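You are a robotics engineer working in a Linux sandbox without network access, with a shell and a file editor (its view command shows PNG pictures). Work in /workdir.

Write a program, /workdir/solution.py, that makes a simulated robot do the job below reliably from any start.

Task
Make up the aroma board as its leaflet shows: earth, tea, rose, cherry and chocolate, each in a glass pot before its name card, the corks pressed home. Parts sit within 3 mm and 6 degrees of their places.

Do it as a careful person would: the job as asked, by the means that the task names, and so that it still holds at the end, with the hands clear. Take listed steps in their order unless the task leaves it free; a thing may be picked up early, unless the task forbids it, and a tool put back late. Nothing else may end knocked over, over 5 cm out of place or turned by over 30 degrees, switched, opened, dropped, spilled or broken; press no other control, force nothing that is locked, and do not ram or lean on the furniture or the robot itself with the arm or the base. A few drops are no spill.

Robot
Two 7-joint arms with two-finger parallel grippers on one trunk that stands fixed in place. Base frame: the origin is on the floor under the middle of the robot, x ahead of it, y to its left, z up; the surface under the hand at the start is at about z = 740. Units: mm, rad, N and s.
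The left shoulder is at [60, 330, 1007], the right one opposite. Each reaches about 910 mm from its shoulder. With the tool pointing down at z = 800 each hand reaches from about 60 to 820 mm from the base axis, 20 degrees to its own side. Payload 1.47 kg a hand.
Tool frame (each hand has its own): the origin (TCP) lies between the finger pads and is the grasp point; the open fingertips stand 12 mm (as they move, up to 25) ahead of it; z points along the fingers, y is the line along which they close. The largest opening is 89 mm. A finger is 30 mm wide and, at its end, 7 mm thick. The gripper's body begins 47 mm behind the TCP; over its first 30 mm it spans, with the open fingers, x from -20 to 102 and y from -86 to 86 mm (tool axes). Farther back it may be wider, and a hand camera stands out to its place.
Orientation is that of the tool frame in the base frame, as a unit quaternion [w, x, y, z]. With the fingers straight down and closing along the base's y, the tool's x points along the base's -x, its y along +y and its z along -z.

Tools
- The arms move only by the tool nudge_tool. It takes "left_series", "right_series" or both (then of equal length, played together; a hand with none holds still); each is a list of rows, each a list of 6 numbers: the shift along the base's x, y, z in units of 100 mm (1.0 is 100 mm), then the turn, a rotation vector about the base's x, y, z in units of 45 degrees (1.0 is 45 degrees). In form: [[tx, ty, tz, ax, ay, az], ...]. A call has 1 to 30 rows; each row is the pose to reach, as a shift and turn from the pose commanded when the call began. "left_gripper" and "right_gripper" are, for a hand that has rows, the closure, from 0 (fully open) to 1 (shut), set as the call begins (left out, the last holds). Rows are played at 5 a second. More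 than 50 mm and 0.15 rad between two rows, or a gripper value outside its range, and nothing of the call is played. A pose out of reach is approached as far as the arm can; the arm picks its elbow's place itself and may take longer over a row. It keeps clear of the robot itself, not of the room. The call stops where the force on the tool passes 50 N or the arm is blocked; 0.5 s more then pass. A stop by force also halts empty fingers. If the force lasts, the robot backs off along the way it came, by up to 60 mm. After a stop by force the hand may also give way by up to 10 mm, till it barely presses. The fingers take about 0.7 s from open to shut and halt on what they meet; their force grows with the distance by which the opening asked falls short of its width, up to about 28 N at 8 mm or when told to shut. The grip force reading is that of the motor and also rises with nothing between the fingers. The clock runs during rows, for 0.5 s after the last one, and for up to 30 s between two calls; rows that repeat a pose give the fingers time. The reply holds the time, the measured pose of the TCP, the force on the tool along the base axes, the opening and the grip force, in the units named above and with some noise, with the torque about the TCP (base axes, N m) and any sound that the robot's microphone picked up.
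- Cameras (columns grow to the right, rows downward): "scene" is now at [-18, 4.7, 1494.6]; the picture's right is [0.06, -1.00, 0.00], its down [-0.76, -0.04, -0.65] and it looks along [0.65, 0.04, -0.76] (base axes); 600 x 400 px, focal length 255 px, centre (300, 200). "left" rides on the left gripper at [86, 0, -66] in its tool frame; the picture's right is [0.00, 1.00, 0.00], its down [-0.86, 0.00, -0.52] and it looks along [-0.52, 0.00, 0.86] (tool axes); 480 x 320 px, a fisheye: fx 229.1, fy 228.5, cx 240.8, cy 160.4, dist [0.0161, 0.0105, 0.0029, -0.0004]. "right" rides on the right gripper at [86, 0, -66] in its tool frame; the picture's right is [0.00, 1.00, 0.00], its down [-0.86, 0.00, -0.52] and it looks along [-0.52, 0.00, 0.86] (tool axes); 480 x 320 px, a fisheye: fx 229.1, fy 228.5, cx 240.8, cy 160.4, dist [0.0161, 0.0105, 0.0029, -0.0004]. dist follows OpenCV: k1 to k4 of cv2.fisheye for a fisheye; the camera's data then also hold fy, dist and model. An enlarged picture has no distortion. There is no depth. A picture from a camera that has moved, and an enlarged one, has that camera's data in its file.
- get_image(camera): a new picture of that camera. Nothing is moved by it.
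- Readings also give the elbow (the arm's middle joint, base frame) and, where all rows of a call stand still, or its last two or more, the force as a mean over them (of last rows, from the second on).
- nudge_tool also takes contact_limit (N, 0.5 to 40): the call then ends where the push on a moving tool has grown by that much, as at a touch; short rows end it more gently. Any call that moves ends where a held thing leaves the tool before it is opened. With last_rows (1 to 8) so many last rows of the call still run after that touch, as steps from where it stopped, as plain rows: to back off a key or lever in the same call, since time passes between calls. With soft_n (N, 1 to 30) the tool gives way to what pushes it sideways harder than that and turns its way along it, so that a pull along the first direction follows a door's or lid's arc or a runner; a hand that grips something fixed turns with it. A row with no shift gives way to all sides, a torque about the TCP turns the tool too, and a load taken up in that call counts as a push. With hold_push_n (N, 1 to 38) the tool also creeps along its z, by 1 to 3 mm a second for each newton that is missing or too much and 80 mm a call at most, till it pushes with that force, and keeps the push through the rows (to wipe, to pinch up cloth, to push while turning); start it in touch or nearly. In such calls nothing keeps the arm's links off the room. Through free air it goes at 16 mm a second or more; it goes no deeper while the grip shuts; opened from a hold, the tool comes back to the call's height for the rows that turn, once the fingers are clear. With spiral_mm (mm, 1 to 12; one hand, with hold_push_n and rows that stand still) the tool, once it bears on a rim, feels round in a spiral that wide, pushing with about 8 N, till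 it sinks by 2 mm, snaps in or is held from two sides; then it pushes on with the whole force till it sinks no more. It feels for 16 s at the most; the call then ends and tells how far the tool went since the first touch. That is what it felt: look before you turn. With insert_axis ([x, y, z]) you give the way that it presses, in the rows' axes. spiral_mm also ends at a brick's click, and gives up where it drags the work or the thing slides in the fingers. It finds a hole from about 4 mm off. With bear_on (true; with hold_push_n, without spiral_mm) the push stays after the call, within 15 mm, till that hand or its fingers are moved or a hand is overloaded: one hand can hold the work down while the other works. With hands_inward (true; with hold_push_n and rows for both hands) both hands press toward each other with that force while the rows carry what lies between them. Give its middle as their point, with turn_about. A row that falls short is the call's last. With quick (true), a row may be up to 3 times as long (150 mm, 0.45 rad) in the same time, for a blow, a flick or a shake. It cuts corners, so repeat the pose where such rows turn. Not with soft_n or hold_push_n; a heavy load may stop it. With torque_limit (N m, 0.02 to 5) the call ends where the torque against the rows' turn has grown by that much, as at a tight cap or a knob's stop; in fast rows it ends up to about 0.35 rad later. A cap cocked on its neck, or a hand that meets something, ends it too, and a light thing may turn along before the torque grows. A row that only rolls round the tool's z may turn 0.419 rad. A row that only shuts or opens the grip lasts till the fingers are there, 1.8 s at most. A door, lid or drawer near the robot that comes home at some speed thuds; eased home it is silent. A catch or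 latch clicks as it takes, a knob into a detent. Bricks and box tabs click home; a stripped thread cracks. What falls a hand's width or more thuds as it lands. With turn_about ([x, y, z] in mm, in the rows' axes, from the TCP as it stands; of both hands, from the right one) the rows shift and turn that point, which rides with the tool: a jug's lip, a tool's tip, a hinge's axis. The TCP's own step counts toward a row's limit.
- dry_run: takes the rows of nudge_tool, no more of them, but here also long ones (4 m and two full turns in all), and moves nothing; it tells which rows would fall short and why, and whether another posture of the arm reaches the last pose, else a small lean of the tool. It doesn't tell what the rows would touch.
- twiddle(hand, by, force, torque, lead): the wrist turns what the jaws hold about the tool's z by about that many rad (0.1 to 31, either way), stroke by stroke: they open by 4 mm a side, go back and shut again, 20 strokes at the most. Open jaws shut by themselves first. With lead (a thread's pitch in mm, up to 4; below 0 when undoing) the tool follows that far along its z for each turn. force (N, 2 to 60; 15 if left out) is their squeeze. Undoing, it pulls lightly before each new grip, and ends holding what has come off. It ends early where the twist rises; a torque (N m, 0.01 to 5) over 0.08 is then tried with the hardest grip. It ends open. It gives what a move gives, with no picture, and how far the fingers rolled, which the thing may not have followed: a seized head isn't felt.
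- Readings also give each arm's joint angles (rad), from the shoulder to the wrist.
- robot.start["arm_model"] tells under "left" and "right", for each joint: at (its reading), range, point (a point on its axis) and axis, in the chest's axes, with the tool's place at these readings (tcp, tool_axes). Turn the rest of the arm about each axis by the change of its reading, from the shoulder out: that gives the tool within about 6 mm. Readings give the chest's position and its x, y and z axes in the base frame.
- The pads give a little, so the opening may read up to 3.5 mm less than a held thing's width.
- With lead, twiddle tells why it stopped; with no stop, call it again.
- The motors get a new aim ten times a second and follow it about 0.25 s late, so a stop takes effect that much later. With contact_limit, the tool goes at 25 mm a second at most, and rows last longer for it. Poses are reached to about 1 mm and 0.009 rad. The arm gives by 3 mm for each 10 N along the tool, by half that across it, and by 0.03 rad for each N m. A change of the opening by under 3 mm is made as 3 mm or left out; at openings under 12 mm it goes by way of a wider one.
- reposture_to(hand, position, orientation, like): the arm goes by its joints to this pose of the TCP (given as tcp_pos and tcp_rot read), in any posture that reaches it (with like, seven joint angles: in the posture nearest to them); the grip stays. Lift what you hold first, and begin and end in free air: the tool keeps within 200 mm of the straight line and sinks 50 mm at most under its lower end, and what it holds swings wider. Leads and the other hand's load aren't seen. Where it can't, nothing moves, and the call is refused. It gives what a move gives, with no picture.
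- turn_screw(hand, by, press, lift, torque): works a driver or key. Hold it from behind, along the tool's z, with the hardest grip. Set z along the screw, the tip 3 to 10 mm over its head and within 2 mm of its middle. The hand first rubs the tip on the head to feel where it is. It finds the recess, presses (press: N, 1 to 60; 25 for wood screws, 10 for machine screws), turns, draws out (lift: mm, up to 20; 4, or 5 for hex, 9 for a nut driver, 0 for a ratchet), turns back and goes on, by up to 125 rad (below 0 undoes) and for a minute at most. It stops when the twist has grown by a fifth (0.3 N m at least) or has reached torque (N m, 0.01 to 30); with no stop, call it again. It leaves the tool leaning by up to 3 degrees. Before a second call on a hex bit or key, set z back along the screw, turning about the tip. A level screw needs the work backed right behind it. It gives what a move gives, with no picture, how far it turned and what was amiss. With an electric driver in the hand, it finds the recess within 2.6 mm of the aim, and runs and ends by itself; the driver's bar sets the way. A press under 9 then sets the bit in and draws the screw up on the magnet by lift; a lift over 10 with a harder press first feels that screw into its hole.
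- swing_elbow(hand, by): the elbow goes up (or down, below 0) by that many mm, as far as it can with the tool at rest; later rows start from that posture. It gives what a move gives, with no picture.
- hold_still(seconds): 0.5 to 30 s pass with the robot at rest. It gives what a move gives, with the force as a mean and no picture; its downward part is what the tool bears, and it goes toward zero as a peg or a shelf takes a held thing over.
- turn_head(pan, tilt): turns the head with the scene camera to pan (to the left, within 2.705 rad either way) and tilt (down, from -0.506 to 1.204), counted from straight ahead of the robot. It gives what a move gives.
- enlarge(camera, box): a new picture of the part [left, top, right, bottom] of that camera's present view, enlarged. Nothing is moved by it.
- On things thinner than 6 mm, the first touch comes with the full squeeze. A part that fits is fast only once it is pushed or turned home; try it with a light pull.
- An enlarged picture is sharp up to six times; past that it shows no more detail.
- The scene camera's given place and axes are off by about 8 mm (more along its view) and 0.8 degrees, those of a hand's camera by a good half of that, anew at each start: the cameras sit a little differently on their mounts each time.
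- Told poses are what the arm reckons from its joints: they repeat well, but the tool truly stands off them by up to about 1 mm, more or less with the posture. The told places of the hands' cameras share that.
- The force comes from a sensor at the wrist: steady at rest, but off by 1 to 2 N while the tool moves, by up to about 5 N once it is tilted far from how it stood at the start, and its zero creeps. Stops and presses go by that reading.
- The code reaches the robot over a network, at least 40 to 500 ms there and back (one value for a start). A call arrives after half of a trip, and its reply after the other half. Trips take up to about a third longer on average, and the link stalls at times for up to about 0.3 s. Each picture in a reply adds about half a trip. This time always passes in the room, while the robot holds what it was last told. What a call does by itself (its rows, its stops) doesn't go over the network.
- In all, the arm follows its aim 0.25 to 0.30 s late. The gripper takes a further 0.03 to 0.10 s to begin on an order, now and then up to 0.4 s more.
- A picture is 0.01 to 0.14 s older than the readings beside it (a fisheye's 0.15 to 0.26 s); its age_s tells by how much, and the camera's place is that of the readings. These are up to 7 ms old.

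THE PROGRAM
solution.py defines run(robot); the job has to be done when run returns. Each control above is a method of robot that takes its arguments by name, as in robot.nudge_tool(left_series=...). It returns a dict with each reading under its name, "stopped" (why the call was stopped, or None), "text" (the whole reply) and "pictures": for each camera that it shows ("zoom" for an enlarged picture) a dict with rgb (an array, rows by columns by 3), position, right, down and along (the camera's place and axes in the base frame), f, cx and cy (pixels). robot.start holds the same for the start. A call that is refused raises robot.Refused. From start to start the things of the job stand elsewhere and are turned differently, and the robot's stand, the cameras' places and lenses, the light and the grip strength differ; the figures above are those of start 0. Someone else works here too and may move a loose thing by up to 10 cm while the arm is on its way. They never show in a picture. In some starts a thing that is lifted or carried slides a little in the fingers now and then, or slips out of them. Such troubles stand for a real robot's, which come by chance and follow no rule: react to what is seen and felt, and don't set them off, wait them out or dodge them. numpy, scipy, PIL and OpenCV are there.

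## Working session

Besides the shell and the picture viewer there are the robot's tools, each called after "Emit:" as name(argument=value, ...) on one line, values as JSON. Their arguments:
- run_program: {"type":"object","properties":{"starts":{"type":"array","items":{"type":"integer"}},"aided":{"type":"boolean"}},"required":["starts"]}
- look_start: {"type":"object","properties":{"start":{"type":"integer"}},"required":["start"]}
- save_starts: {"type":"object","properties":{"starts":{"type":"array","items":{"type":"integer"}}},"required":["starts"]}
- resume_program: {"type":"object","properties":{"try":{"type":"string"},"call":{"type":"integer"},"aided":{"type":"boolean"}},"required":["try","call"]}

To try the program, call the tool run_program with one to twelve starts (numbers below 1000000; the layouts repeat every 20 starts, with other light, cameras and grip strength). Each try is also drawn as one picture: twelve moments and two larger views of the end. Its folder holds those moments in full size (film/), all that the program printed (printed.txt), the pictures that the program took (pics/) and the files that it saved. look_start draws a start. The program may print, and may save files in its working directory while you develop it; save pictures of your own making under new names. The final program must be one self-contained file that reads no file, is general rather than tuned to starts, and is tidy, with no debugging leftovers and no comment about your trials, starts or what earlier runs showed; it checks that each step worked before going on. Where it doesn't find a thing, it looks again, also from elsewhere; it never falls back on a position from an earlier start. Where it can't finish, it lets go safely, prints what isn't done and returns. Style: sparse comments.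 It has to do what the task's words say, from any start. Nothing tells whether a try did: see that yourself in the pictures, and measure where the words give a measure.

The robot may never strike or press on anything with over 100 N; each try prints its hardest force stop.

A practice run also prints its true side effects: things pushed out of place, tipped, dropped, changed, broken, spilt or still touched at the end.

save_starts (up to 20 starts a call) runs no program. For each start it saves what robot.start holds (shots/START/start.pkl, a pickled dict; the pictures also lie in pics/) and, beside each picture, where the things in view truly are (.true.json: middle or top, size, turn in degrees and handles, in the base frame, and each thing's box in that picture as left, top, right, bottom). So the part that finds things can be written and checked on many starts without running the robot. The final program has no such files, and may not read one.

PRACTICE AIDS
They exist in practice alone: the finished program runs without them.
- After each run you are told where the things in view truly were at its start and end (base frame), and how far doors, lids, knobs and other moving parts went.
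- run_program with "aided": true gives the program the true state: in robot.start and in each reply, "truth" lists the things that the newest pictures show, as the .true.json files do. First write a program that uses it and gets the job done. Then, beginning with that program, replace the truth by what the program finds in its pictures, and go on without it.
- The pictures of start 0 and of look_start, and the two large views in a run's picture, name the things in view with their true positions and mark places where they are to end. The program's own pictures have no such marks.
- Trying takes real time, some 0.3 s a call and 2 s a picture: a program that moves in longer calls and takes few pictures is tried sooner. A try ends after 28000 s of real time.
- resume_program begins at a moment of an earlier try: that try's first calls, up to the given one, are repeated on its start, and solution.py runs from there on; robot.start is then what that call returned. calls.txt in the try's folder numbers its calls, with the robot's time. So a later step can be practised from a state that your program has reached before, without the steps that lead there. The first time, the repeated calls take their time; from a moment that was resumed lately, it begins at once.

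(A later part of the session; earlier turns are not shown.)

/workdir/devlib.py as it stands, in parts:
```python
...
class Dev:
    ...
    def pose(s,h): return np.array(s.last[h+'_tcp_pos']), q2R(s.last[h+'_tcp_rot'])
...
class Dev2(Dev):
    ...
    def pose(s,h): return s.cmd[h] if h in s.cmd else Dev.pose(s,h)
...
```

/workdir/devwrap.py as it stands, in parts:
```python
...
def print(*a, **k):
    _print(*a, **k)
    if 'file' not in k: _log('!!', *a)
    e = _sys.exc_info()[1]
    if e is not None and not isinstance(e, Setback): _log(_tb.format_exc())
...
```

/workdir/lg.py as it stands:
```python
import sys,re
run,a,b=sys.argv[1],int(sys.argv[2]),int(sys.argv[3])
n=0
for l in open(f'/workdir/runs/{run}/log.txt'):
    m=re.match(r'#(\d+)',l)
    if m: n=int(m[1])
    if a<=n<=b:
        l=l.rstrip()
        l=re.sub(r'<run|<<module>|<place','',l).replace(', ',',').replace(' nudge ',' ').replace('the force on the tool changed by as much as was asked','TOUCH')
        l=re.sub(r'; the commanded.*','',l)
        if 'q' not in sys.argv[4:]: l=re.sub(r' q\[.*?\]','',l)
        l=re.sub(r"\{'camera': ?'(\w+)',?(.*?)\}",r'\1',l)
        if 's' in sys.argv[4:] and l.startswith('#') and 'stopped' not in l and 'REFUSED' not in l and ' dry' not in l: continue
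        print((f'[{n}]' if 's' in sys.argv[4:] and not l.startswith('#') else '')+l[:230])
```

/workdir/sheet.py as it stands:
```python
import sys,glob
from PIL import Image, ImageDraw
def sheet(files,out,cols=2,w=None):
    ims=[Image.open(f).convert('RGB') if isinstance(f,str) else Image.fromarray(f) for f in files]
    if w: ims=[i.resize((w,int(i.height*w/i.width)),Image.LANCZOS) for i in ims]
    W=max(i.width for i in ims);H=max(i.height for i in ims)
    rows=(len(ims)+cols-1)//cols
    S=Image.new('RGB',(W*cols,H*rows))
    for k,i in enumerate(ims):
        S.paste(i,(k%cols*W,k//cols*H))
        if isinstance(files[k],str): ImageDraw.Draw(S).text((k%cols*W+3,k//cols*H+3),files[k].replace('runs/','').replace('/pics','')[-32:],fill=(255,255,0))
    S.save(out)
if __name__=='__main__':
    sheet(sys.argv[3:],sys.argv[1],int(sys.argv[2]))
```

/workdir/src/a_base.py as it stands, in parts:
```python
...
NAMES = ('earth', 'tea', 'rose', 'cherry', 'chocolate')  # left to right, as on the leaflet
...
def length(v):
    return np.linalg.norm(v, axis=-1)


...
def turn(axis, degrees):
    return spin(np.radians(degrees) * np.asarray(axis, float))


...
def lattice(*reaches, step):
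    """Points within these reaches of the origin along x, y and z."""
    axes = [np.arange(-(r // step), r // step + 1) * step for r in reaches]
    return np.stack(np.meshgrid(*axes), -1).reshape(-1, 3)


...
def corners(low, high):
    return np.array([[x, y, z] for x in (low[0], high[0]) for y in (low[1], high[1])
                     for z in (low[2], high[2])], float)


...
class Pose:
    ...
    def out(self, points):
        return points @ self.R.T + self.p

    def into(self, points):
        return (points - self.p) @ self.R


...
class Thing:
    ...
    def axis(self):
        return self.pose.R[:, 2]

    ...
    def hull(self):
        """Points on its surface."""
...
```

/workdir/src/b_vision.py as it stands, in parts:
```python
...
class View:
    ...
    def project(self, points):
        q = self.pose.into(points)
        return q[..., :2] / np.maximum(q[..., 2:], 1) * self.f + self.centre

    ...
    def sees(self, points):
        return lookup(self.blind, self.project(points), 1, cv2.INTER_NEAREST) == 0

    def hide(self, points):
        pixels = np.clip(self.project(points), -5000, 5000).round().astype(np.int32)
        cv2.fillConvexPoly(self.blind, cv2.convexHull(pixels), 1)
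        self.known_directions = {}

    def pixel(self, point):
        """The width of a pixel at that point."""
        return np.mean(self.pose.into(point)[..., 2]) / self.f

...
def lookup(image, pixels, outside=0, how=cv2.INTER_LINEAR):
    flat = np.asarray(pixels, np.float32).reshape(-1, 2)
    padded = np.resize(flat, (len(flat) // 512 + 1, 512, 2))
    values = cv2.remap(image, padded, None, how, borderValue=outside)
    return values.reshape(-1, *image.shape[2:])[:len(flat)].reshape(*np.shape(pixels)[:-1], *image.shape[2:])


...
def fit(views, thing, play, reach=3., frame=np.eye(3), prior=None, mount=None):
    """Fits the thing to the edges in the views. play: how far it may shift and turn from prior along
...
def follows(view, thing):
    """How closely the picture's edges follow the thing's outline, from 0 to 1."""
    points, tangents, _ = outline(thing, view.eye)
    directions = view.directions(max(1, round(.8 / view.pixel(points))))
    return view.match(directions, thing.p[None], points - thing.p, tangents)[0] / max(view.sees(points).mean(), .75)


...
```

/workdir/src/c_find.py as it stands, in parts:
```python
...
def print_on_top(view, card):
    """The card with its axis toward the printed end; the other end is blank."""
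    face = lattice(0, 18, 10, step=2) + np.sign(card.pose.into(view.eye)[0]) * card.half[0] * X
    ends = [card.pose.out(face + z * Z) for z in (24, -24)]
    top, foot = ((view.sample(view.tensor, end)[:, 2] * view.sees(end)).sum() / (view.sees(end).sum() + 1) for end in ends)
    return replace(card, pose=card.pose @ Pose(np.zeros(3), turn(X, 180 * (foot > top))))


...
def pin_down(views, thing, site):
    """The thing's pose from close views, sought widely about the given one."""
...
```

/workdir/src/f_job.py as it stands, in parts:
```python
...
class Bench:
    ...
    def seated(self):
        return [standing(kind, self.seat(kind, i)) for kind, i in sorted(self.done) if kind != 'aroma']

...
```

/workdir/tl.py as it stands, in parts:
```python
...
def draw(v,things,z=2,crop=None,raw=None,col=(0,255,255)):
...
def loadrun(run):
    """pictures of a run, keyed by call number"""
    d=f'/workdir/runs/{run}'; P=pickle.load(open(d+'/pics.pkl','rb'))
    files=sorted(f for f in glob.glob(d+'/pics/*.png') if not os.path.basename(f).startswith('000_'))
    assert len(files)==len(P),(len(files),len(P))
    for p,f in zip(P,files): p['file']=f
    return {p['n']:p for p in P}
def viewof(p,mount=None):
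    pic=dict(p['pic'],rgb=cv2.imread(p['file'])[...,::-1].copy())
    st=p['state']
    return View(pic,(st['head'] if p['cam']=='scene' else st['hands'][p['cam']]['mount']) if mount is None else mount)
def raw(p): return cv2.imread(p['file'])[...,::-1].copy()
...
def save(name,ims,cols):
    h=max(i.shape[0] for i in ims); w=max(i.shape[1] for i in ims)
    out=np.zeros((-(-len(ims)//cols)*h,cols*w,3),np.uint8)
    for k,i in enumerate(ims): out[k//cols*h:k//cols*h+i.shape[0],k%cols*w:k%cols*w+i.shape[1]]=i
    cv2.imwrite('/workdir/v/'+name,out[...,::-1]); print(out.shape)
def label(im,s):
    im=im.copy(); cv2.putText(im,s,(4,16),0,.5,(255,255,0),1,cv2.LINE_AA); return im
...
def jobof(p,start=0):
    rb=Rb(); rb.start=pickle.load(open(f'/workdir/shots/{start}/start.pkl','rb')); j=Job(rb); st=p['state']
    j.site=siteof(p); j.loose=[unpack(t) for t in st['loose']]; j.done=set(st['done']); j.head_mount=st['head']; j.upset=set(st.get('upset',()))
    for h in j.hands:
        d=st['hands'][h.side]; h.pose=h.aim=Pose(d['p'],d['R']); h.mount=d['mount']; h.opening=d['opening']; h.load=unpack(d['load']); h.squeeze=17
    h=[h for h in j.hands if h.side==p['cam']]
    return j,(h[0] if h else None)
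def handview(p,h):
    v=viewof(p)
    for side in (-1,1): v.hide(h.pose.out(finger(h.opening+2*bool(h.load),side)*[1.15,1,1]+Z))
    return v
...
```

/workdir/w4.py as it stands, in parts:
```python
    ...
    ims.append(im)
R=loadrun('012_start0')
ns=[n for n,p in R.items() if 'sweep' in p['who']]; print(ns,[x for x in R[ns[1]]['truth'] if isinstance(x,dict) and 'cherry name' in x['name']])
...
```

View /workdir/v/a.png

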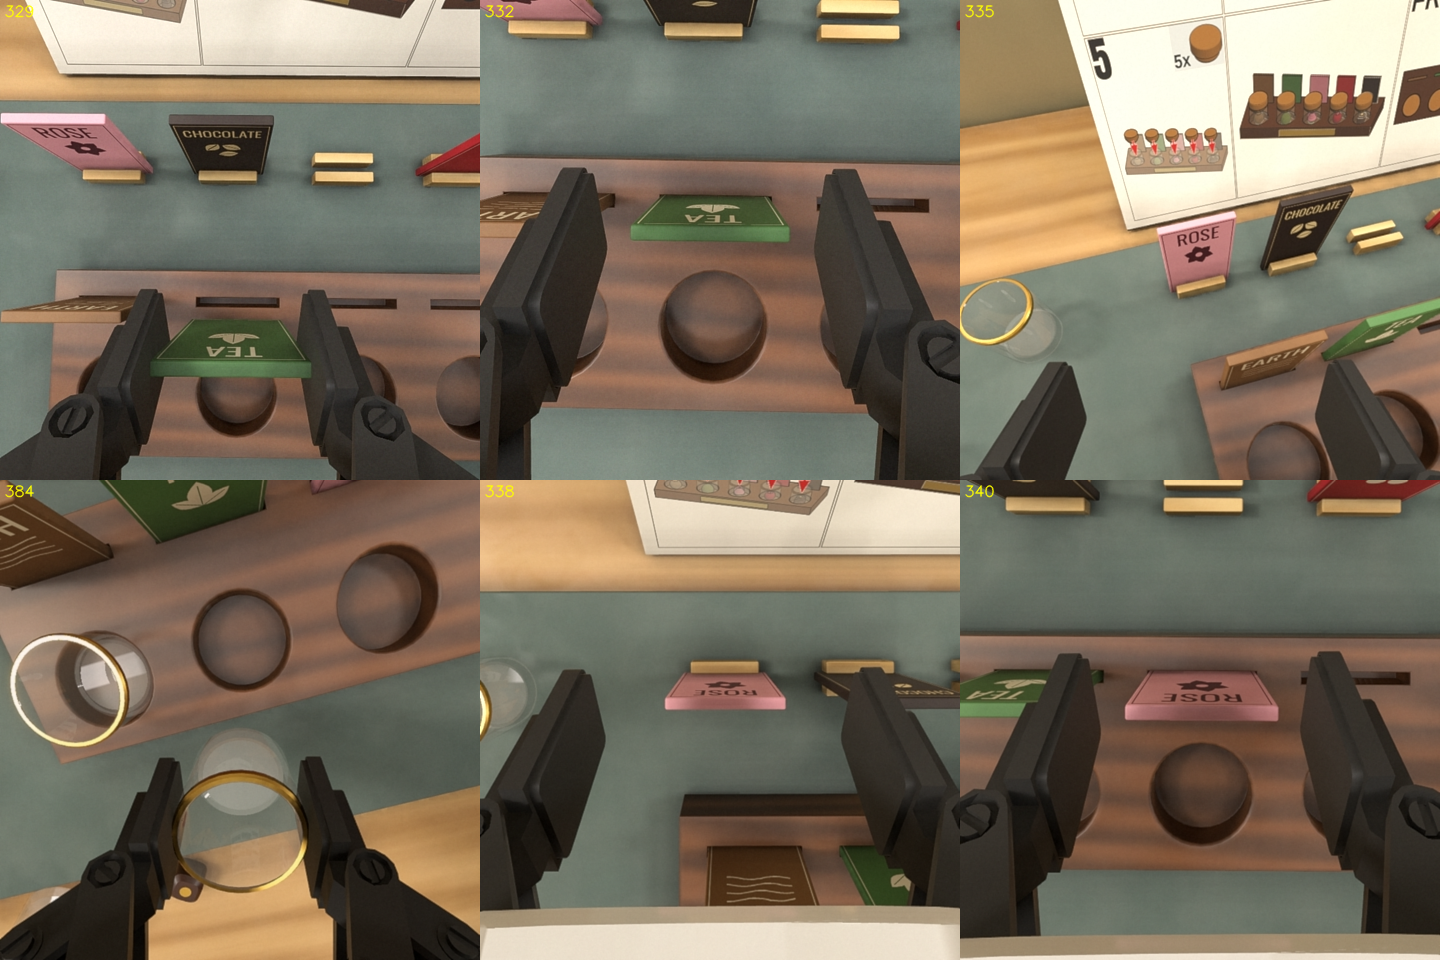

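```bash
cd /workdir; python lg.py 014_start17 380 480 | grep -v "^      \(card\|aroma\|cork\)" | awk '/==== pot 4 pot/{c++} c>=1' | cut -c1-200 | head -50; python lg.py 014_start17 380 1200 s | grep "==== pot 4 pot\|spot pot\|confirm pot" | head -20 | cut -c1-200
```

```text
  * choose ==== pot 4 pot@[468.2,647.1,771.4] rot[61.3,5.9,-158.2] s0.85 q0.66 left cost2.4 aside=False
#392 t633.1 l move<travel<view_of<spot [412.0,646.8,900.4] e[0.4,-0.3,0.3] F[0.2,0.6,-0.4] w89.0/0.0
#393 pic left look<view_of<spot<fetch
  * spot pot@[455.7,645.4,765.3] rot[0.0,0.0,0.0] s0.92 q0.65
#395 t636.0 l move<travel<fetch [455.7,644.9,848.5] e[0.0,-0.5,0.0] F[0.2,0.6,-0.3] w72.0/0.0
#396 pic left look<confirm<fetch
  * confirm pot@[446.9,640.7,772.5] rot[-7.6,41.0,20.1] s0.92 q0.65
#398 t640.1 l move<travel<fetch [462.2,647.3,850.0] e[-0.2,0.7,0.6] F[-0.2,0.4,-0.3] w60.2/0.1
#399 t641.3 l move<fetch [462.8,646.2,829.2] e[0.4,-0.4,-0.2] F[0.4,0.2,-0.5] w60.2/0.1
#400 t644.1 l feel<close_on<fetch [462.6,646.5,791.1] e[0.2,-0.1,-0.3] F[0.0,0.6,-0.3] w60.2/0.1
#401 t645.7 l set_opening<grip<close_on<fetch [462.5,646.4,791.2] e[0.1,-0.2,-0.2] F[0.2,0.4,-0.3] w42.9/0.0
#402 t647.1 l set_opening<grip<close_on<fetch [462.5,646.4,791.2] e[0.1,-0.2,-0.2] F[0.3,0.4,-0.2] w40.0/0.0
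#403 t648.5 l set_opening<grip<close_on<fetch [462.5,646.4,791.2] e[0.1,-0.2,-0.2] F[0.2,0.4,-0.3] w36.8/0.0
#404 t649.9 l set_opening<grip<close_on<fetch [462.5,646.4,791.2] e[0.1,-0.2,-0.2] F[0.2,0.5,-0.3] w32.6/0.1
#405 t651.7 l set_opening<close_on<fetch [462.5,646.4,791.2] e[0.1,-0.2,-0.2] F[0.2,0.4,-0.2] w60.2/0.1
!! chocolate pot: the pot is not between the fingers
#406 t653.3 l rise<trying<__exit__ [462.7,646.8,879.7] e[0.3,0.2,-0.3] F[0.0,0.4,-0.6] w60.2/0.0
  * choose ==== pot 4 pot@[446.9,640.7,772.5] rot[-7.6,41.0,20.1] s0.92 q0.65 left cost0.8 aside=False
#408 t656.3 l move<travel<view_of<spot [390.3,640.7,900.9] e[-0.0,0.0,-0.3] F[0.1,0.4,-0.3] w89.0/0.0
#409 pic left look<view_of<spot<fetch
  * spot pot@[452.9,644.7,765.6] rot[0.0,0.0,0.0] s0.98 q0.66
#411 t660.2 l move<travel<fetch [452.0,645.4,848.7] e[-0.8,0.8,-0.0] F[0.1,0.7,-0.2] w72.0/0.1
#412 pic left look<confirm<fetch
  * confirm pot@[447.6,638.5,771.4] rot[-13.6,41.4,34.6] s0.98 q0.66
#414 t664.5 l move<travel<fetch [460.6,648.7,848.2] e[-0.8,0.1,0.3] F[-0.3,0.2,-0.2] w60.2/0.0
#415 t666.5 l move<fetch [462.0,648.6,827.8] e[0.6,0.0,-0.1] F[0.2,0.3,-0.3] w60.2/0.1
#416 t669.3 l feel<close_on<fetch [462.1,647.8,790.2] e[0.7,-0.8,0.3] F[-0.2,0.4,-0.1] w60.2/0.0
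#417 t671.1 l set_opening<grip<close_on<fetch [462.0,647.8,790.2] e[0.6,-0.8,0.3] F[-0.2,0.3,-0.1] w42.9/0.2
#418 t672.5 l set_opening<grip<close_on<fetch [462.1,647.8,790.2] e[0.7,-0.8,0.3] F[-0.2,0.4,-0.1] w40.0/0.0
#419 t673.9 l set_opening<grip<close_on<fetch [462.0,647.8,790.2] e[0.6,-0.8,0.3] F[-0.2,0.4,-0.2] w36.8/0.0
#420 t675.3 l set_opening<grip<close_on<fetch [462.1,647.8,790.2] e[0.7,-0.8,0.3] F[-0.3,0.5,-0.1] w32.6/0.0
#421 t677.1 l set_opening<close_on<fetch [462.1,647.8,790.2] e[0.7,-0.8,0.3] F[-0.3,0.6,-0.1] w60.2/0.1
!! chocolate pot: the pot is not between the fingers
#422 t678.9 l rise<trying<__exit__ [461.3,647.9,880.5] e[-0.1,-0.7,0.5] F[-0.4,0.7,0.1] w60.2/0.1
  * choose ==== pot 4 pot@[447.6,638.5,771.4] rot[-13.6,41.4,34.6] s0.98 q0.66 left cost0.8 aside=False
#424 t681.9 l move<travel<view_of<spot [393.5,623.6,899.4] e[0.5,-0.2,-0.7] F[0.0,0.6,-0.3] w89.0/0.1
#425 pic left look<view_of<spot<fetch
  * spot pot@[458.0,640.4,769.1] rot[-20.1,6.7,141.8] s0.94 q0.66
#427 t685.8 l move<travel<fetch [453.7,648.2,851.1] e[-0.2,-0.2,-0.0] F[0.1,0.7,-0.2] w72.0/0.1
#428 pic left look<confirm<fetch
  * confirm pot@[459.4,640.6,768.3] rot[-16.7,6.6,136.1] s0.94 q0.66
#429 t688.2 l move<fetch [456.1,646.7,830.5] e[0.1,-0.2,-0.2] F[0.1,0.5,-0.3] w60.2/0.1
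#430 t691.2 l feel<close_on<fetch [454.6,644.4,792.1] e[-0.3,-0.4,-0.6] F[0.3,0.5,-0.2] w60.2/0.0
#431 t692.8 l set_opening<grip<close_on<fetch [454.5,644.4,792.1] e[-0.4,-0.4,-0.6] F[0.2,0.6,-0.3] w42.9/0.1
#432 t694.2 l set_opening<grip<close_on<fetch [454.6,644.4,792.1] e[-0.3,-0.4,-0.6] F[0.2,0.6,-0.3] w40.0/0.0
#433 t695.6 l set_opening<grip<close_on<fetch [454.5,644.4,792.1] e[-0.4,-0.4,-0.6] F[0.2,0.6,-0.2] w36.8/0.1
#434 t697.0 l set_opening<grip<close_on<fetch [454.6,644.4,792.1] e[-0.3,-0.4,-0.6] F[0.2,0.5,-0.1] w32.6/0.0
#435 t698.9 l set_opening<close_on<fetch [454.6,644.4,792.1] e[-0.3,-0.4,-0.6] F[0.3,0.6,-0.1] w60.2/0.1
!! chocolate pot: the pot is not between the fingers
#436 t700.5 l rise<trying<__exit__ [454.6,644.6,880.2] e[-0.3,-0.2,0.2] F[-0.1,0.7,0.0] w60.2/0.0
[380]  * confirm pot@[468.2,647.1,771.4] rot[61.3,5.9,-158.2] s0.85 q0.66
[390]  * choose ==== pot 4 pot@[468.2,647.1,771.4] rot[61.3,5.9,-158.2] s0.85 q0.66 left cost2.4 aside=False
[393]  * spot pot@[455.7,645.4,765.3] rot[0.0,0.0,0.0] s0.92 q0.65
[396]  * confirm pot@[446.9,640.7,772.5] rot[-7.6,41.0,20.1] s0.92 q0.65
[406]  * choose ==== pot 4 pot@[446.9,640.7,772.5] rot[-7.6,41.0,20.1] s0.92 q0.65 left cost0.8 aside=False
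[409]  * spot pot@[452.9,644.7,765.6] rot[0.0,0.0,0.0] s0.98 q0.66
[412]  * confirm pot@[447.6,638.5,771.4] rot[-13.6,41.4,34.6] s0.98 q0.66
[422]  * choose ==== pot 4 pot@[447.6,638.5,771.4] rot[-13.6,41.4,34.6] s0.98 q0.66 left cost0.8 aside=False
[425]  * spot pot@[458.0,640.4,769.1] rot[-20.1,6.7,141.8] s0.94 q0.66
[428]  * confirm pot@[459.4,640.6,768.3] rot[-16.7,6.6,136.1] s0.94 q0.66
[436]  * choose ==== pot 4 pot@[459.4,640.6,768.3] rot[-16.7,6.6,136.1] s0.94 q0.66 left cost1.6 aside=False
[439]  * spot pot@[454.5,644.4,765.3] rot[0.0,0.0,0.0] s0.98 q0.66
[442]  * confirm pot@[449.8,637.1,771.9] rot[-15.8,42.8,38.4] s0.98 q0.66
[452]  * choose ==== pot 4 pot@[449.8,637.1,771.9] rot[-15.8,42.8,38.4] s0.98 q0.66 left cost0.8 aside=False
[455]  * spot pot@[454.9,641.0,765.4] rot[0.0,0.0,0.0] s0.98 q0.66
[458]  * confirm pot@[452.0,633.9,771.0] rot[-16.1,41.1,40.6] s0.98 q0.66
[468]  * choose ==== pot 4 pot@[452.0,633.9,771.0] rot[-16.1,41.1,40.6] s0.98 q0.66 left cost0.8 aside=False
[471]  * spot pot@[457.0,638.9,765.2] rot[0.0,0.0,0.0] s0.96 q0.66
[475]  * choose ==== pot 4 pot@[457.0,638.9,765.2] rot[0.0,0.0,0.0] s0.96 q0.66 left cost1.1 aside=False
[478]  * spot pot@[457.2,640.6,764.8] rot[0.0,0.0,0.0] s1.00 q0.66
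```

```bash
cd /workdir; ls runs/014_start11/pics | head -5; sed -i "s|files=sorted(f for f in glob.glob(d+'/pics/\*.png') if not os.path.basename(f).startswith('000_'))|files=sorted((f for f in glob.glob(d+'/pics/*.png') if not os.path.basename(f).startswith('000_')),key=lambda f:int(os.path.basename(f).split('_')[0]))|" tl.py; cat > x1.py <<'E'
from tl import *
P=loadrun('014_start11')
ims=[]
for n in (329,332,335,384):
    ims.append(label(raw(P[n]),str(n)))
P=loadrun('014_start17')
for n in (320,393):
    ims.append(label(raw(P[n]),'17:'+str(n)))
save('a.png',[cv2.resize(i,(440,440)) for i in ims],3)
E
python x1.py
```

```text
000_left.json
000_left.png
000_right.json
000_right.png
000_scene.json
(880, 1320, 3)
```

View /workdir/v/a.png

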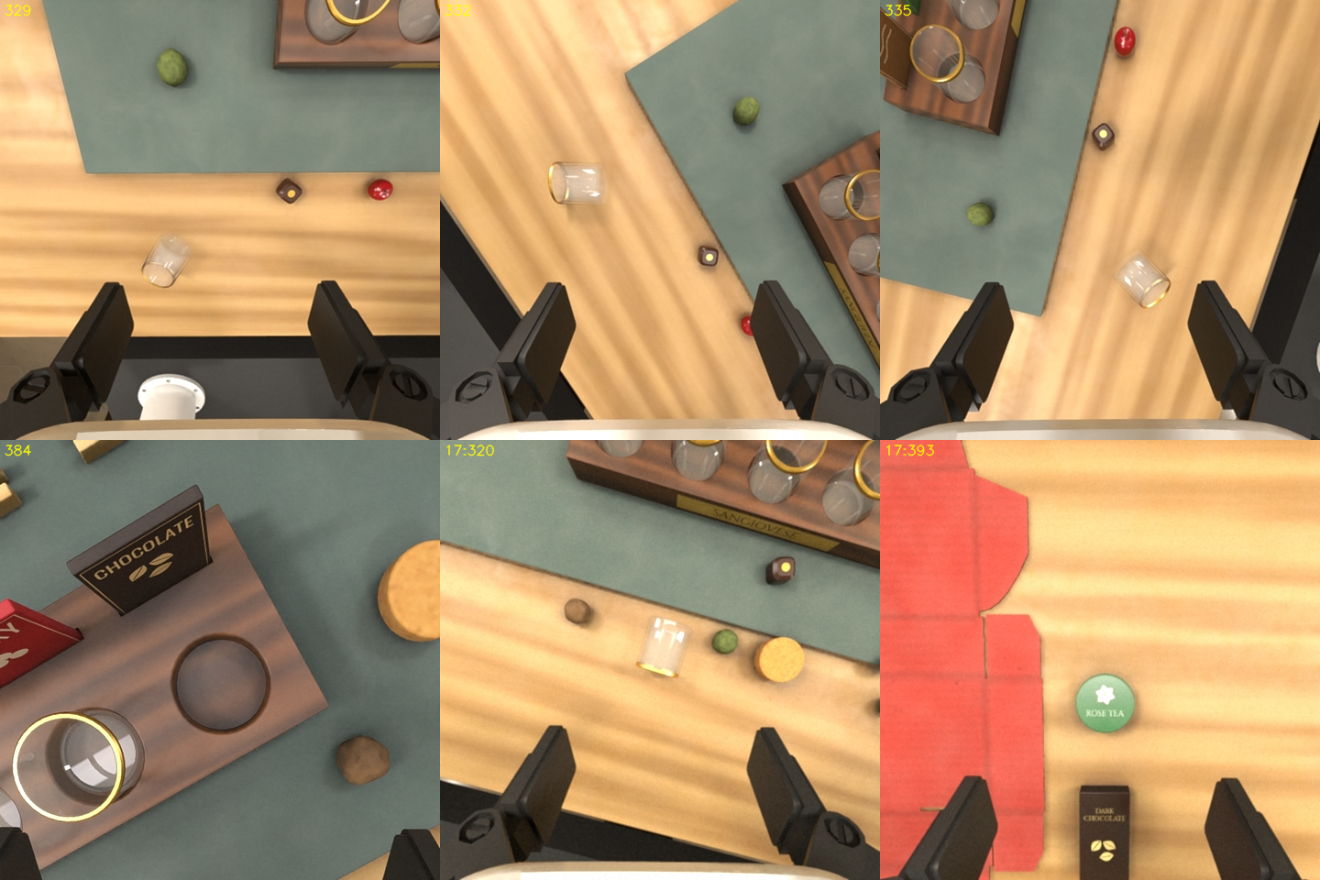

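```bash
cd /workdir; cat > x2.py <<'E'
from tl import *
ims=[]
for run,c,lo,hi in (('014_start11',np.array([375,302,763.]),325,392),('014_start17',np.array([435,55,763.]),0,392)):
    P=loadrun(run); k=0
    for n,p in P.items():
        if not lo<=n<=hi or 'get' in p['who'] or not p['state']['mat']: continue
        v=viewof(p); u=v.project(c); r=45/v.pixel(c)
        if not (r*.6<u[0]<v.rgb.shape[1]-r*.6 and r*.6<u[1]<v.rgb.shape[0]-r*.6) or v.pose.into(c)[2]<50: continue
        k+=1
        if run.endswith('17') and k%2 and n<300: continue
        im=cv2.resize(cv2.getRectSubPix(raw(p),(int(2*r),int(2*r)),(float(u[0]),float(u[1]))),(230,230),interpolation=cv2.INTER_CUBIC)
        ims.append(label(im,f'{run[-2:]}:{n} {p["cam"]} {v.pixel(c):.2f}'))
print(len(ims)); save('a.png',ims[:24],6)
E
python x2.py; python lg.py 014_start11 885 915 | cut -c1-200 | grep -v "^      " | head -40
```

```text
16
(690, 1380, 3)
#885 t1497.7 r move<let_go<set_down<put_away [520.1,-119.7,830.4] e[0.1,0.2,0.5] F[-0.2,-0.1,0.0] w31.6/0.0
  * choose ==== aroma 4 aroma:chocolate@[519.4,-119.9,760.7] rot[0.0,0.0,0.0] s0.84 q0.48 k0.95 right cost-0.4 aside=False
#887 t1501.2 r move<travel<view_of<spot [463.4,-119.7,890.1] e[0.6,0.2,0.6] F[0.3,-0.1,-0.5] w88.7/0.2
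#888 pic right look<view_of<spot<fetch
  * spot aroma:chocolate@[515.1,-117.8,760.6] rot[0.0,0.0,0.0] s0.95 q0.56 k0.95 TRUE d[-0.9,3.2,1.6] tilt0 yaw7.0
#890 t1504.8 r move<travel<fetch [515.4,-118.5,837.5] e[0.3,-0.7,-0.1] F[-0.2,0.2,0.0] w48.7/0.0
#891 pic right look<confirm<fetch
  * confirm aroma:chocolate@[519.2,-119.3,760.6] rot[0.0,0.0,0.0] s0.95 q0.56 k0.96 TRUE d[3.2,1.7,1.6] tilt0 yaw7.0
#892 t1506.9 r move<fetch [519.7,-119.0,817.3] e[0.5,0.3,-0.3] F[0.0,-0.1,0.0] w36.8/0.1
#893 t1509.8 r feel<close_on<fetch [518.7,-119.4,779.6] e[-0.5,-0.1,0.0] F[-0.1,0.3,-0.1] w36.8/0.1
#894 t1511.4 r set_opening<grip<close_on<fetch [518.8,-119.5,779.8] e[-0.4,-0.2,0.2] F[0.1,0.0,0.3] w22.3/5.0
#895 t1513.1 r set_opening<grip<close_on<fetch [518.8,-119.5,779.8] e[-0.4,-0.2,0.2] F[0.1,0.3,0.0] w21.5/16.0
#896 t1515.0 r move<fetch [519.0,-119.9,799.6] e[-0.2,-0.6,0.0] F[-0.1,0.4,0.1] w21.5/15.7
  * fetch cost0.2 width22.8 head30 aside=False L0 load aroma:chocolate@[0.4,0.0,19.2] rot[180.0,0.0,0.0] s0.95 q0.56 k0.96
#898 t1517.4 r move<travel<approach<drop_in [519.2,-119.3,820.8] e[0.1,0.3,0.4] F[0.0,0.3,0.1] w21.5/14.4
#899 t1519.3 r move<travel<approach<drop_in [533.2,-164.8,862.6] e[0.3,-0.6,0.8] F[-0.2,0.3,-0.4] w21.5/14.2
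#900 pic right look<approach<drop_in<put_in
  * find_seat None
#901 t1522.2 r rise<park<survey [532.8,-164.1,970.4] e[-0.2,0.3,0.4] F[0.1,0.1,-0.4] w21.5/13.8
#902 t1523.8 r repos reposture<park<survey<approach [519.4,-521.6,1061.2] e[-0.6,-1.6,1.2] F[-0.3,0.3,0.0] w21.5/14.3
#903 pic scene head_view<survey<approach<drop_in
#904 pic scene head_view<survey<approach<drop_in
#905 pic scene head_view<survey<approach<drop_in
  * survey
!! chocolate aroma: the seat for the aroma is not where it was
#907 t1534.9 r move<travel<approach<drop_in [533.2,-163.8,862.1] e[0.3,0.4,0.3] F[-0.3,0.0,0.2] w21.5/14.7
#908 pic right look<approach<drop_in<put_in
  * find_seat None
#909 t1537.8 r rise<park<survey [533.2,-164.0,970.2] e[0.2,0.0,0.2] F[-0.1,0.3,0.0] w21.5/14.4
#910 t1539.5 r repos reposture<park<survey<approach [527.0,-506.3,1056.3] e[7.0,13.7,-3.7] F[-0.1,-0.4,0.1] w15.7/0.0 stopped (right hand): the held thing left the tool
#911 t1540.8 r move<park<survey [521.0,-517.0,1059.5] e[1.0,3.0,-0.5] F[0.2,0.3,-0.1] w15.7/0.0  thud,thud,thud,thud
!! chocolate aroma: the aroma has slipped out
#913 t1543.0 r move<travel<view_of<scan [498.0,-514.4,940.5] e[0.5,3.4,0.3] F[0.1,-0.2,-0.1] w88.7/0.0
#914 pic right look<view_of<scan<look_for
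  * scan [522.9,-517.8,749.2]
```

View /workdir/v/a.png

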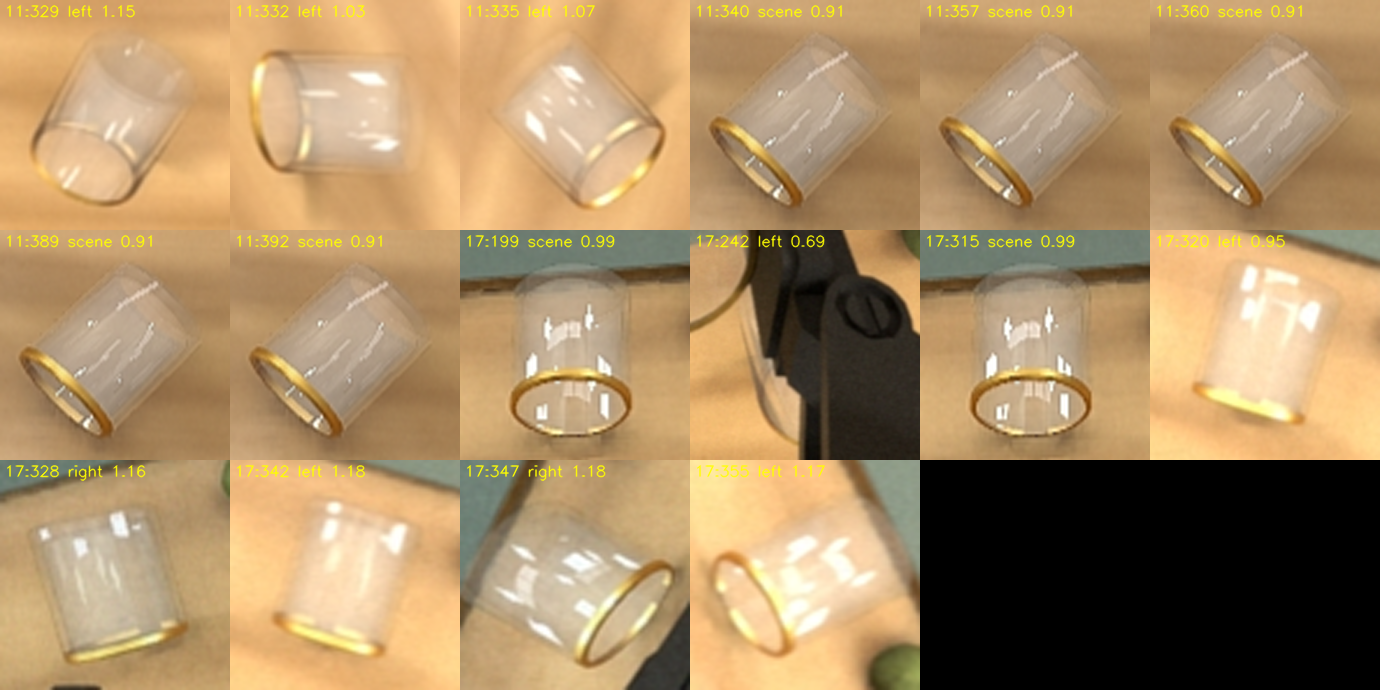

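```bash
cd /workdir; cat > x3.py <<'E'
from tl import *
D={}
for run in ('013_start0','013_start9','013_start7','012_start0'):
    P=loadrun(run)
    for n,p in P.items():
        if 'get' in p['who'] or not p['state']['mat'] or not p['state']['board']: continue
        for t in p['truth'] or []:
            if isinstance(t,dict) and 'card' in t['name'] and t['tilt']>10:
                c=np.array(t['centre'],float)
                if any(h['load'] and length(h['p']-c)<70 for h in p['state']['hands'].values()): continue
                D.setdefault((run,t['name'].split()[0],tuple(np.round(c/4).astype(int)*4),t['tilt']//3*3),[]).append((n,t))
for k,v in D.items(): print(k,len(v),v[0][1]['centre'],v[0][1]['tilt'],v[0][1]['yaw'],v[0][0],v[-1][0])
print(v[0][1])
ims=[]
for k,vs in D.items():
    P=loadrun(k[0]); got=[]
    for n,t in vs:
        p=P[n]; c=np.array(t['centre'],float); v=viewof(p); u=v.project(c); r=62/v.pixel(c)
        if not (r*.6<u[0]<v.rgb.shape[1]-r*.6 and r*.6<u[1]<v.rgb.shape[0]-r*.6) or v.pose.into(c)[2]<50: continue
        im=cv2.resize(cv2.getRectSubPix(raw(p),(int(2*r),int(2*r)),(float(u[0]),float(u[1]))),(200,200),interpolation=cv2.INTER_CUBIC)
        got.append((p['cam']=='scene',v.pixel(c),label(im,f'{k[0][2:]}:{n} {v.pixel(c):.2f}'.replace('_start','s'))))
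    hand=sorted([g for g in got if not g[0]],key=lambda g:g[1]); head=[g for g in got if g[0]]
    ims+=[g[2] for g in hand[:1]+hand[len(hand)//2:][:1]+head[:1]]
save('a.png',ims[:42],7)
E
python x3.py
```

```text
('013_start0', 'chocolate', (np.int64(708), np.int64(132), np.int64(768)), 63) 11 [709.0, 131.0, 769.0] 64 -90.0 394 428
('013_start9', 'tea', (np.int64(708), np.int64(-360), np.int64(768)), 63) 77 [709.0, -358.0, 769.0] 64 -90.0 195 454
('013_start9', 'rose', (np.int64(744), np.int64(-32), np.int64(764)), 72) 49 [745.0, -34.0, 764.0] 72 -89.0 287 435
('013_start9', 'cherry', (np.int64(696), np.int64(-276), np.int64(772)), 57) 30 [697.0, -275.0, 773.0] 58 -93.0 355 454
('013_start9', 'rose', (np.int64(740), np.int64(-36), np.int64(764)), 72) 3 [741.0, -35.0, 763.0] 74 -90.0 448 454
('013_start9', 'chocolate', (np.int64(728), np.int64(-136), np.int64(760)), 90) 3 [729.0, -138.0, 760.0] 90 27.0 448 454
('013_start7', 'tea', (np.int64(728), np.int64(80), np.int64(760)), 78) 36 [730.0, 82.0, 761.0] 79 77.0 116 233
('013_start7', 'rose', (np.int64(512), np.int64(172), np.int64(752)), 90) 8 [510.0, 171.0, 752.0] 90 -114.0 222 250
('013_start7', 'tea', (np.int64(732), np.int64(80), np.int64(760)), 78) 182 [732.0, 82.0, 761.0] 78 78.0 247 775
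('012_start0', 'cherry', (np.int64(704), np.int64(-24), np.int64(768)), 63) 48 [706.0, -26.0, 770.0] 63 -90.0 140 284
{'name': 'cherry name card', 'centre': [706.0, -26.0, 770.0], 'size': [50.0, 5.0, 80.0], 'yaw': -90.0, 'tilt': 63, 'foot_top_z': [749.0, 790.0]}
(800, 1400, 3)
```

View /workdir/v/a.png

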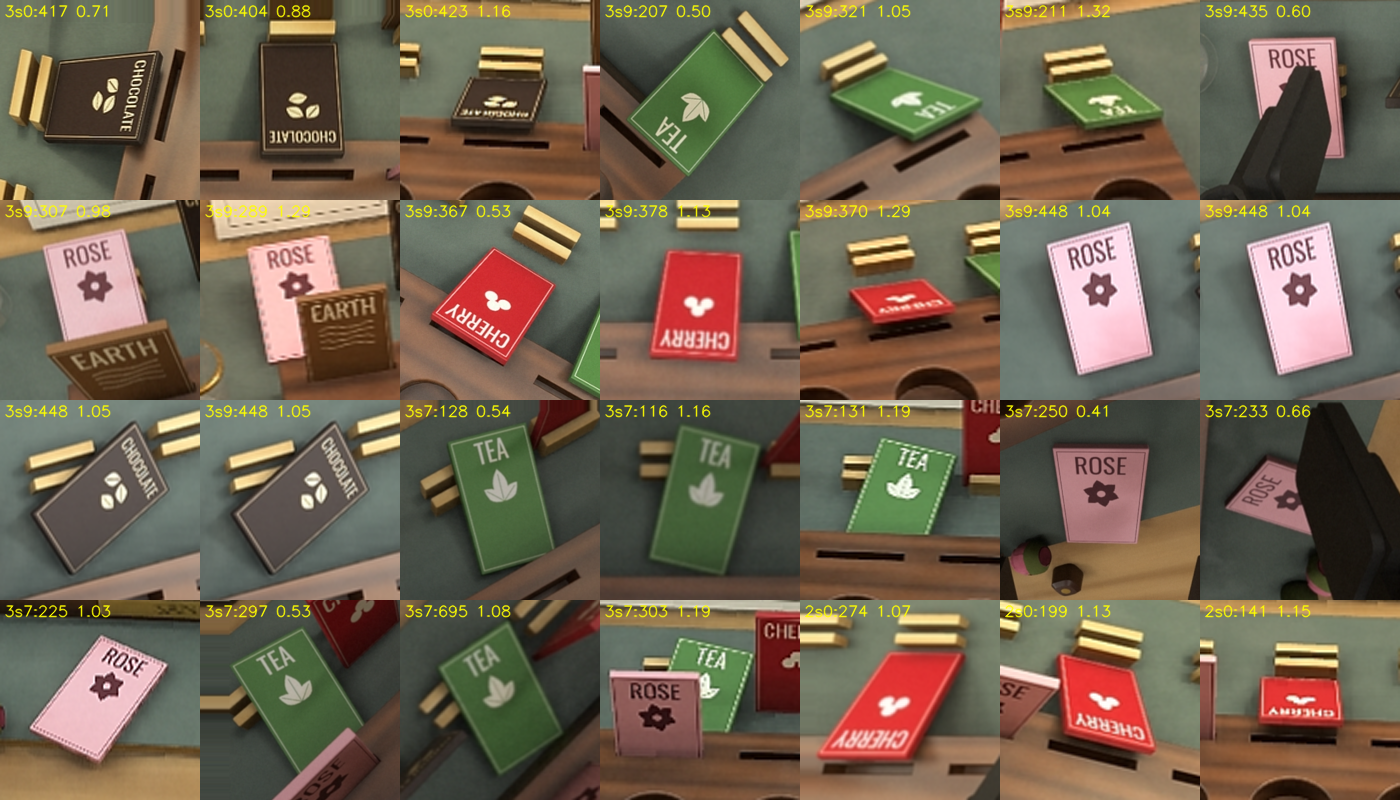

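```bash
cd /workdir; cat > x4.py <<'E'
from tl import *
ims=[]
for run in ('014_start6','014_start2'):
    P=loadrun(run); k=0
    for n,p in P.items():
        if 'spot' in p['who'] and k<5:
            v=viewof(p); j,h=jobof(p)
            c=[t for t in j.loose if t.kind=='card' and t.name==NAMES[k]][0]; k+=1
            c=pin_down([v],c,j.site)
            y,z=np.meshgrid(np.arange(27,-27,-.25),np.arange(42,-42,-.25))
            s=np.sign(c.pose.into(v.eye)[0])
            pts=c.pose.out(np.dstack([0*y+2.5*s,-s*y,z]))
            im=lookup(raw(p),v.project(pts))
            for zz in range(-40,41,10): cv2.line(im,(0,int((42-zz)*4)),(8,int((42-zz)*4)),(0,255,255)); cv2.putText(im,str(zz),(9,int((42-zz)*4)+4),0,.3,(0,255,255))
            ims.append(im)
save('a.png',ims,5)
E
python x4.py
```

```text
(672, 1080, 3)
```

View /workdir/v/a.png

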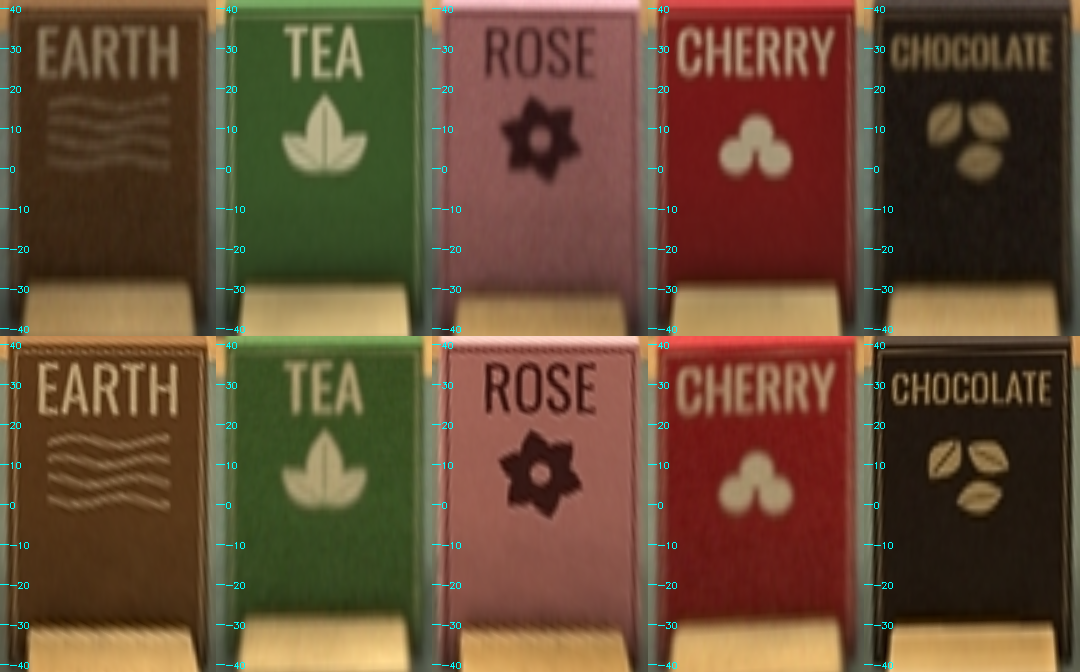

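```bash
cd /workdir; cat > ds.py <<'E'
"""labelled set of fallen things: python ds.py run... -> ds.pkl (appends)"""
from tl import *
def kind_of(t):
    n=t['name']; return 'card' if 'card' in n else 'pot' if 'pot' in n else 'cork' if 'cork' in n else 'aroma'
def usable(p): return 'get' not in p['who'] and p['state']['mat'] and p['state']['board'] and not any(h['load'] for h in p['state']['hands'].values()) and 'calibrate' not in p['who'] and 'find_site' not in p['who']
def fullview(p):
    j,h=jobof(p); v=handview(p,h) if h else viewof(p)
    for t in j.seated(): v.hide(t.hull())
    return j,v
def truepose(t,kind,views):
    c=np.array(t['centre'],float); out=[]
    for s in (1,-1):
        for roll in (0,-10,10,-20,20) if kind=='card' else (0,):
            for dy in (0,) if kind=='card' else range(0,180,6):
                R=turn(Z,t['yaw']+90+dy)@turn(Y,s*t['tilt'])@turn(Z,roll)
                th=Thing(kind,Pose(c,R),t['name'].split()[0] if kind=='card' else '')
                out.append((np.mean([follows(v,th) for v in views]),th))
    th=max((fit(views[:1],o[1],[1,1,1,4,4,4],3) for o in sorted(out,key=lambda o:-o[0])[:4]),key=lambda t:np.mean([follows(v,t) for v in views]))
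    return print_on_top(views[0],th) if kind=='card' else th
if __name__=='__main__':
    S=pickle.load(open('ds.pkl','rb')) if os.path.exists('ds.pkl') else {}
    ims=[]
    for run in sys.argv[1:]:
        P=loadrun(run); D={}
        for n,p in P.items():
            if not usable(p): continue
            for t in p['truth'] or []:
                if isinstance(t,dict) and kind_of(t)!='aroma' and t['tilt']>(10 if kind_of(t)=='card' else 50):
                    c=np.array(t['centre'],float); v=viewof(p)
                    if c[2]>700 and v.sees(c+corners([-30,-30,0],[30,30,0])).all() and v.pose.into(c)[2]>50:
                        k=next((k for k in D if k[1]==t['name'] and length(np.array(k[2])-c)<2.5),(run,t['name'],tuple(t['centre'])))
                        D.setdefault(k,[]).append((n,t))
        for k,vs in D.items():
            c=np.array(k[2],float); kind=kind_of(vs[0][1]); keep=[]
            for n,t in vs:
                j,v=fullview(P[n]); seen=v.sees(c+lattice(30,30,0,step=6)).mean()
                if seen>.5 and all(length(v.eye-e)>25 or abs(v.f-f)>20 for _,e,f,_,_ in keep): keep.append((n,v.eye,v.f,seen,v.pixel(c)))
            if not keep: continue
            best=sorted(keep,key=lambda q:q[4]-3*q[3])[:3]
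            views=[fullview(P[q[0]])[1] for q in best]; th=truepose(vs[0][1],kind,views)
            S[k]=dict(kind=kind,name=th.name,p=th.p,R=th.pose.R,ns=[q[0] for q in keep])
            im=draw(views[0],[th],crop=1.5,raw=raw(P[best[0][0]])); ims.append(cv2.resize(label(im,f'{run[2:]} {best[0][0]} ax{th.axis.round(2)} n{len(keep)}'),(340,340)))
    pickle.dump(S,open('ds.pkl','wb')); save('a.png',ims,4)
E
rm -f ds.pkl; python ds.py 013_start0 013_start9 013_start7 012_start0 014_start11 014_start17 014_start5
```

```text
(1020, 1360, 3)
```

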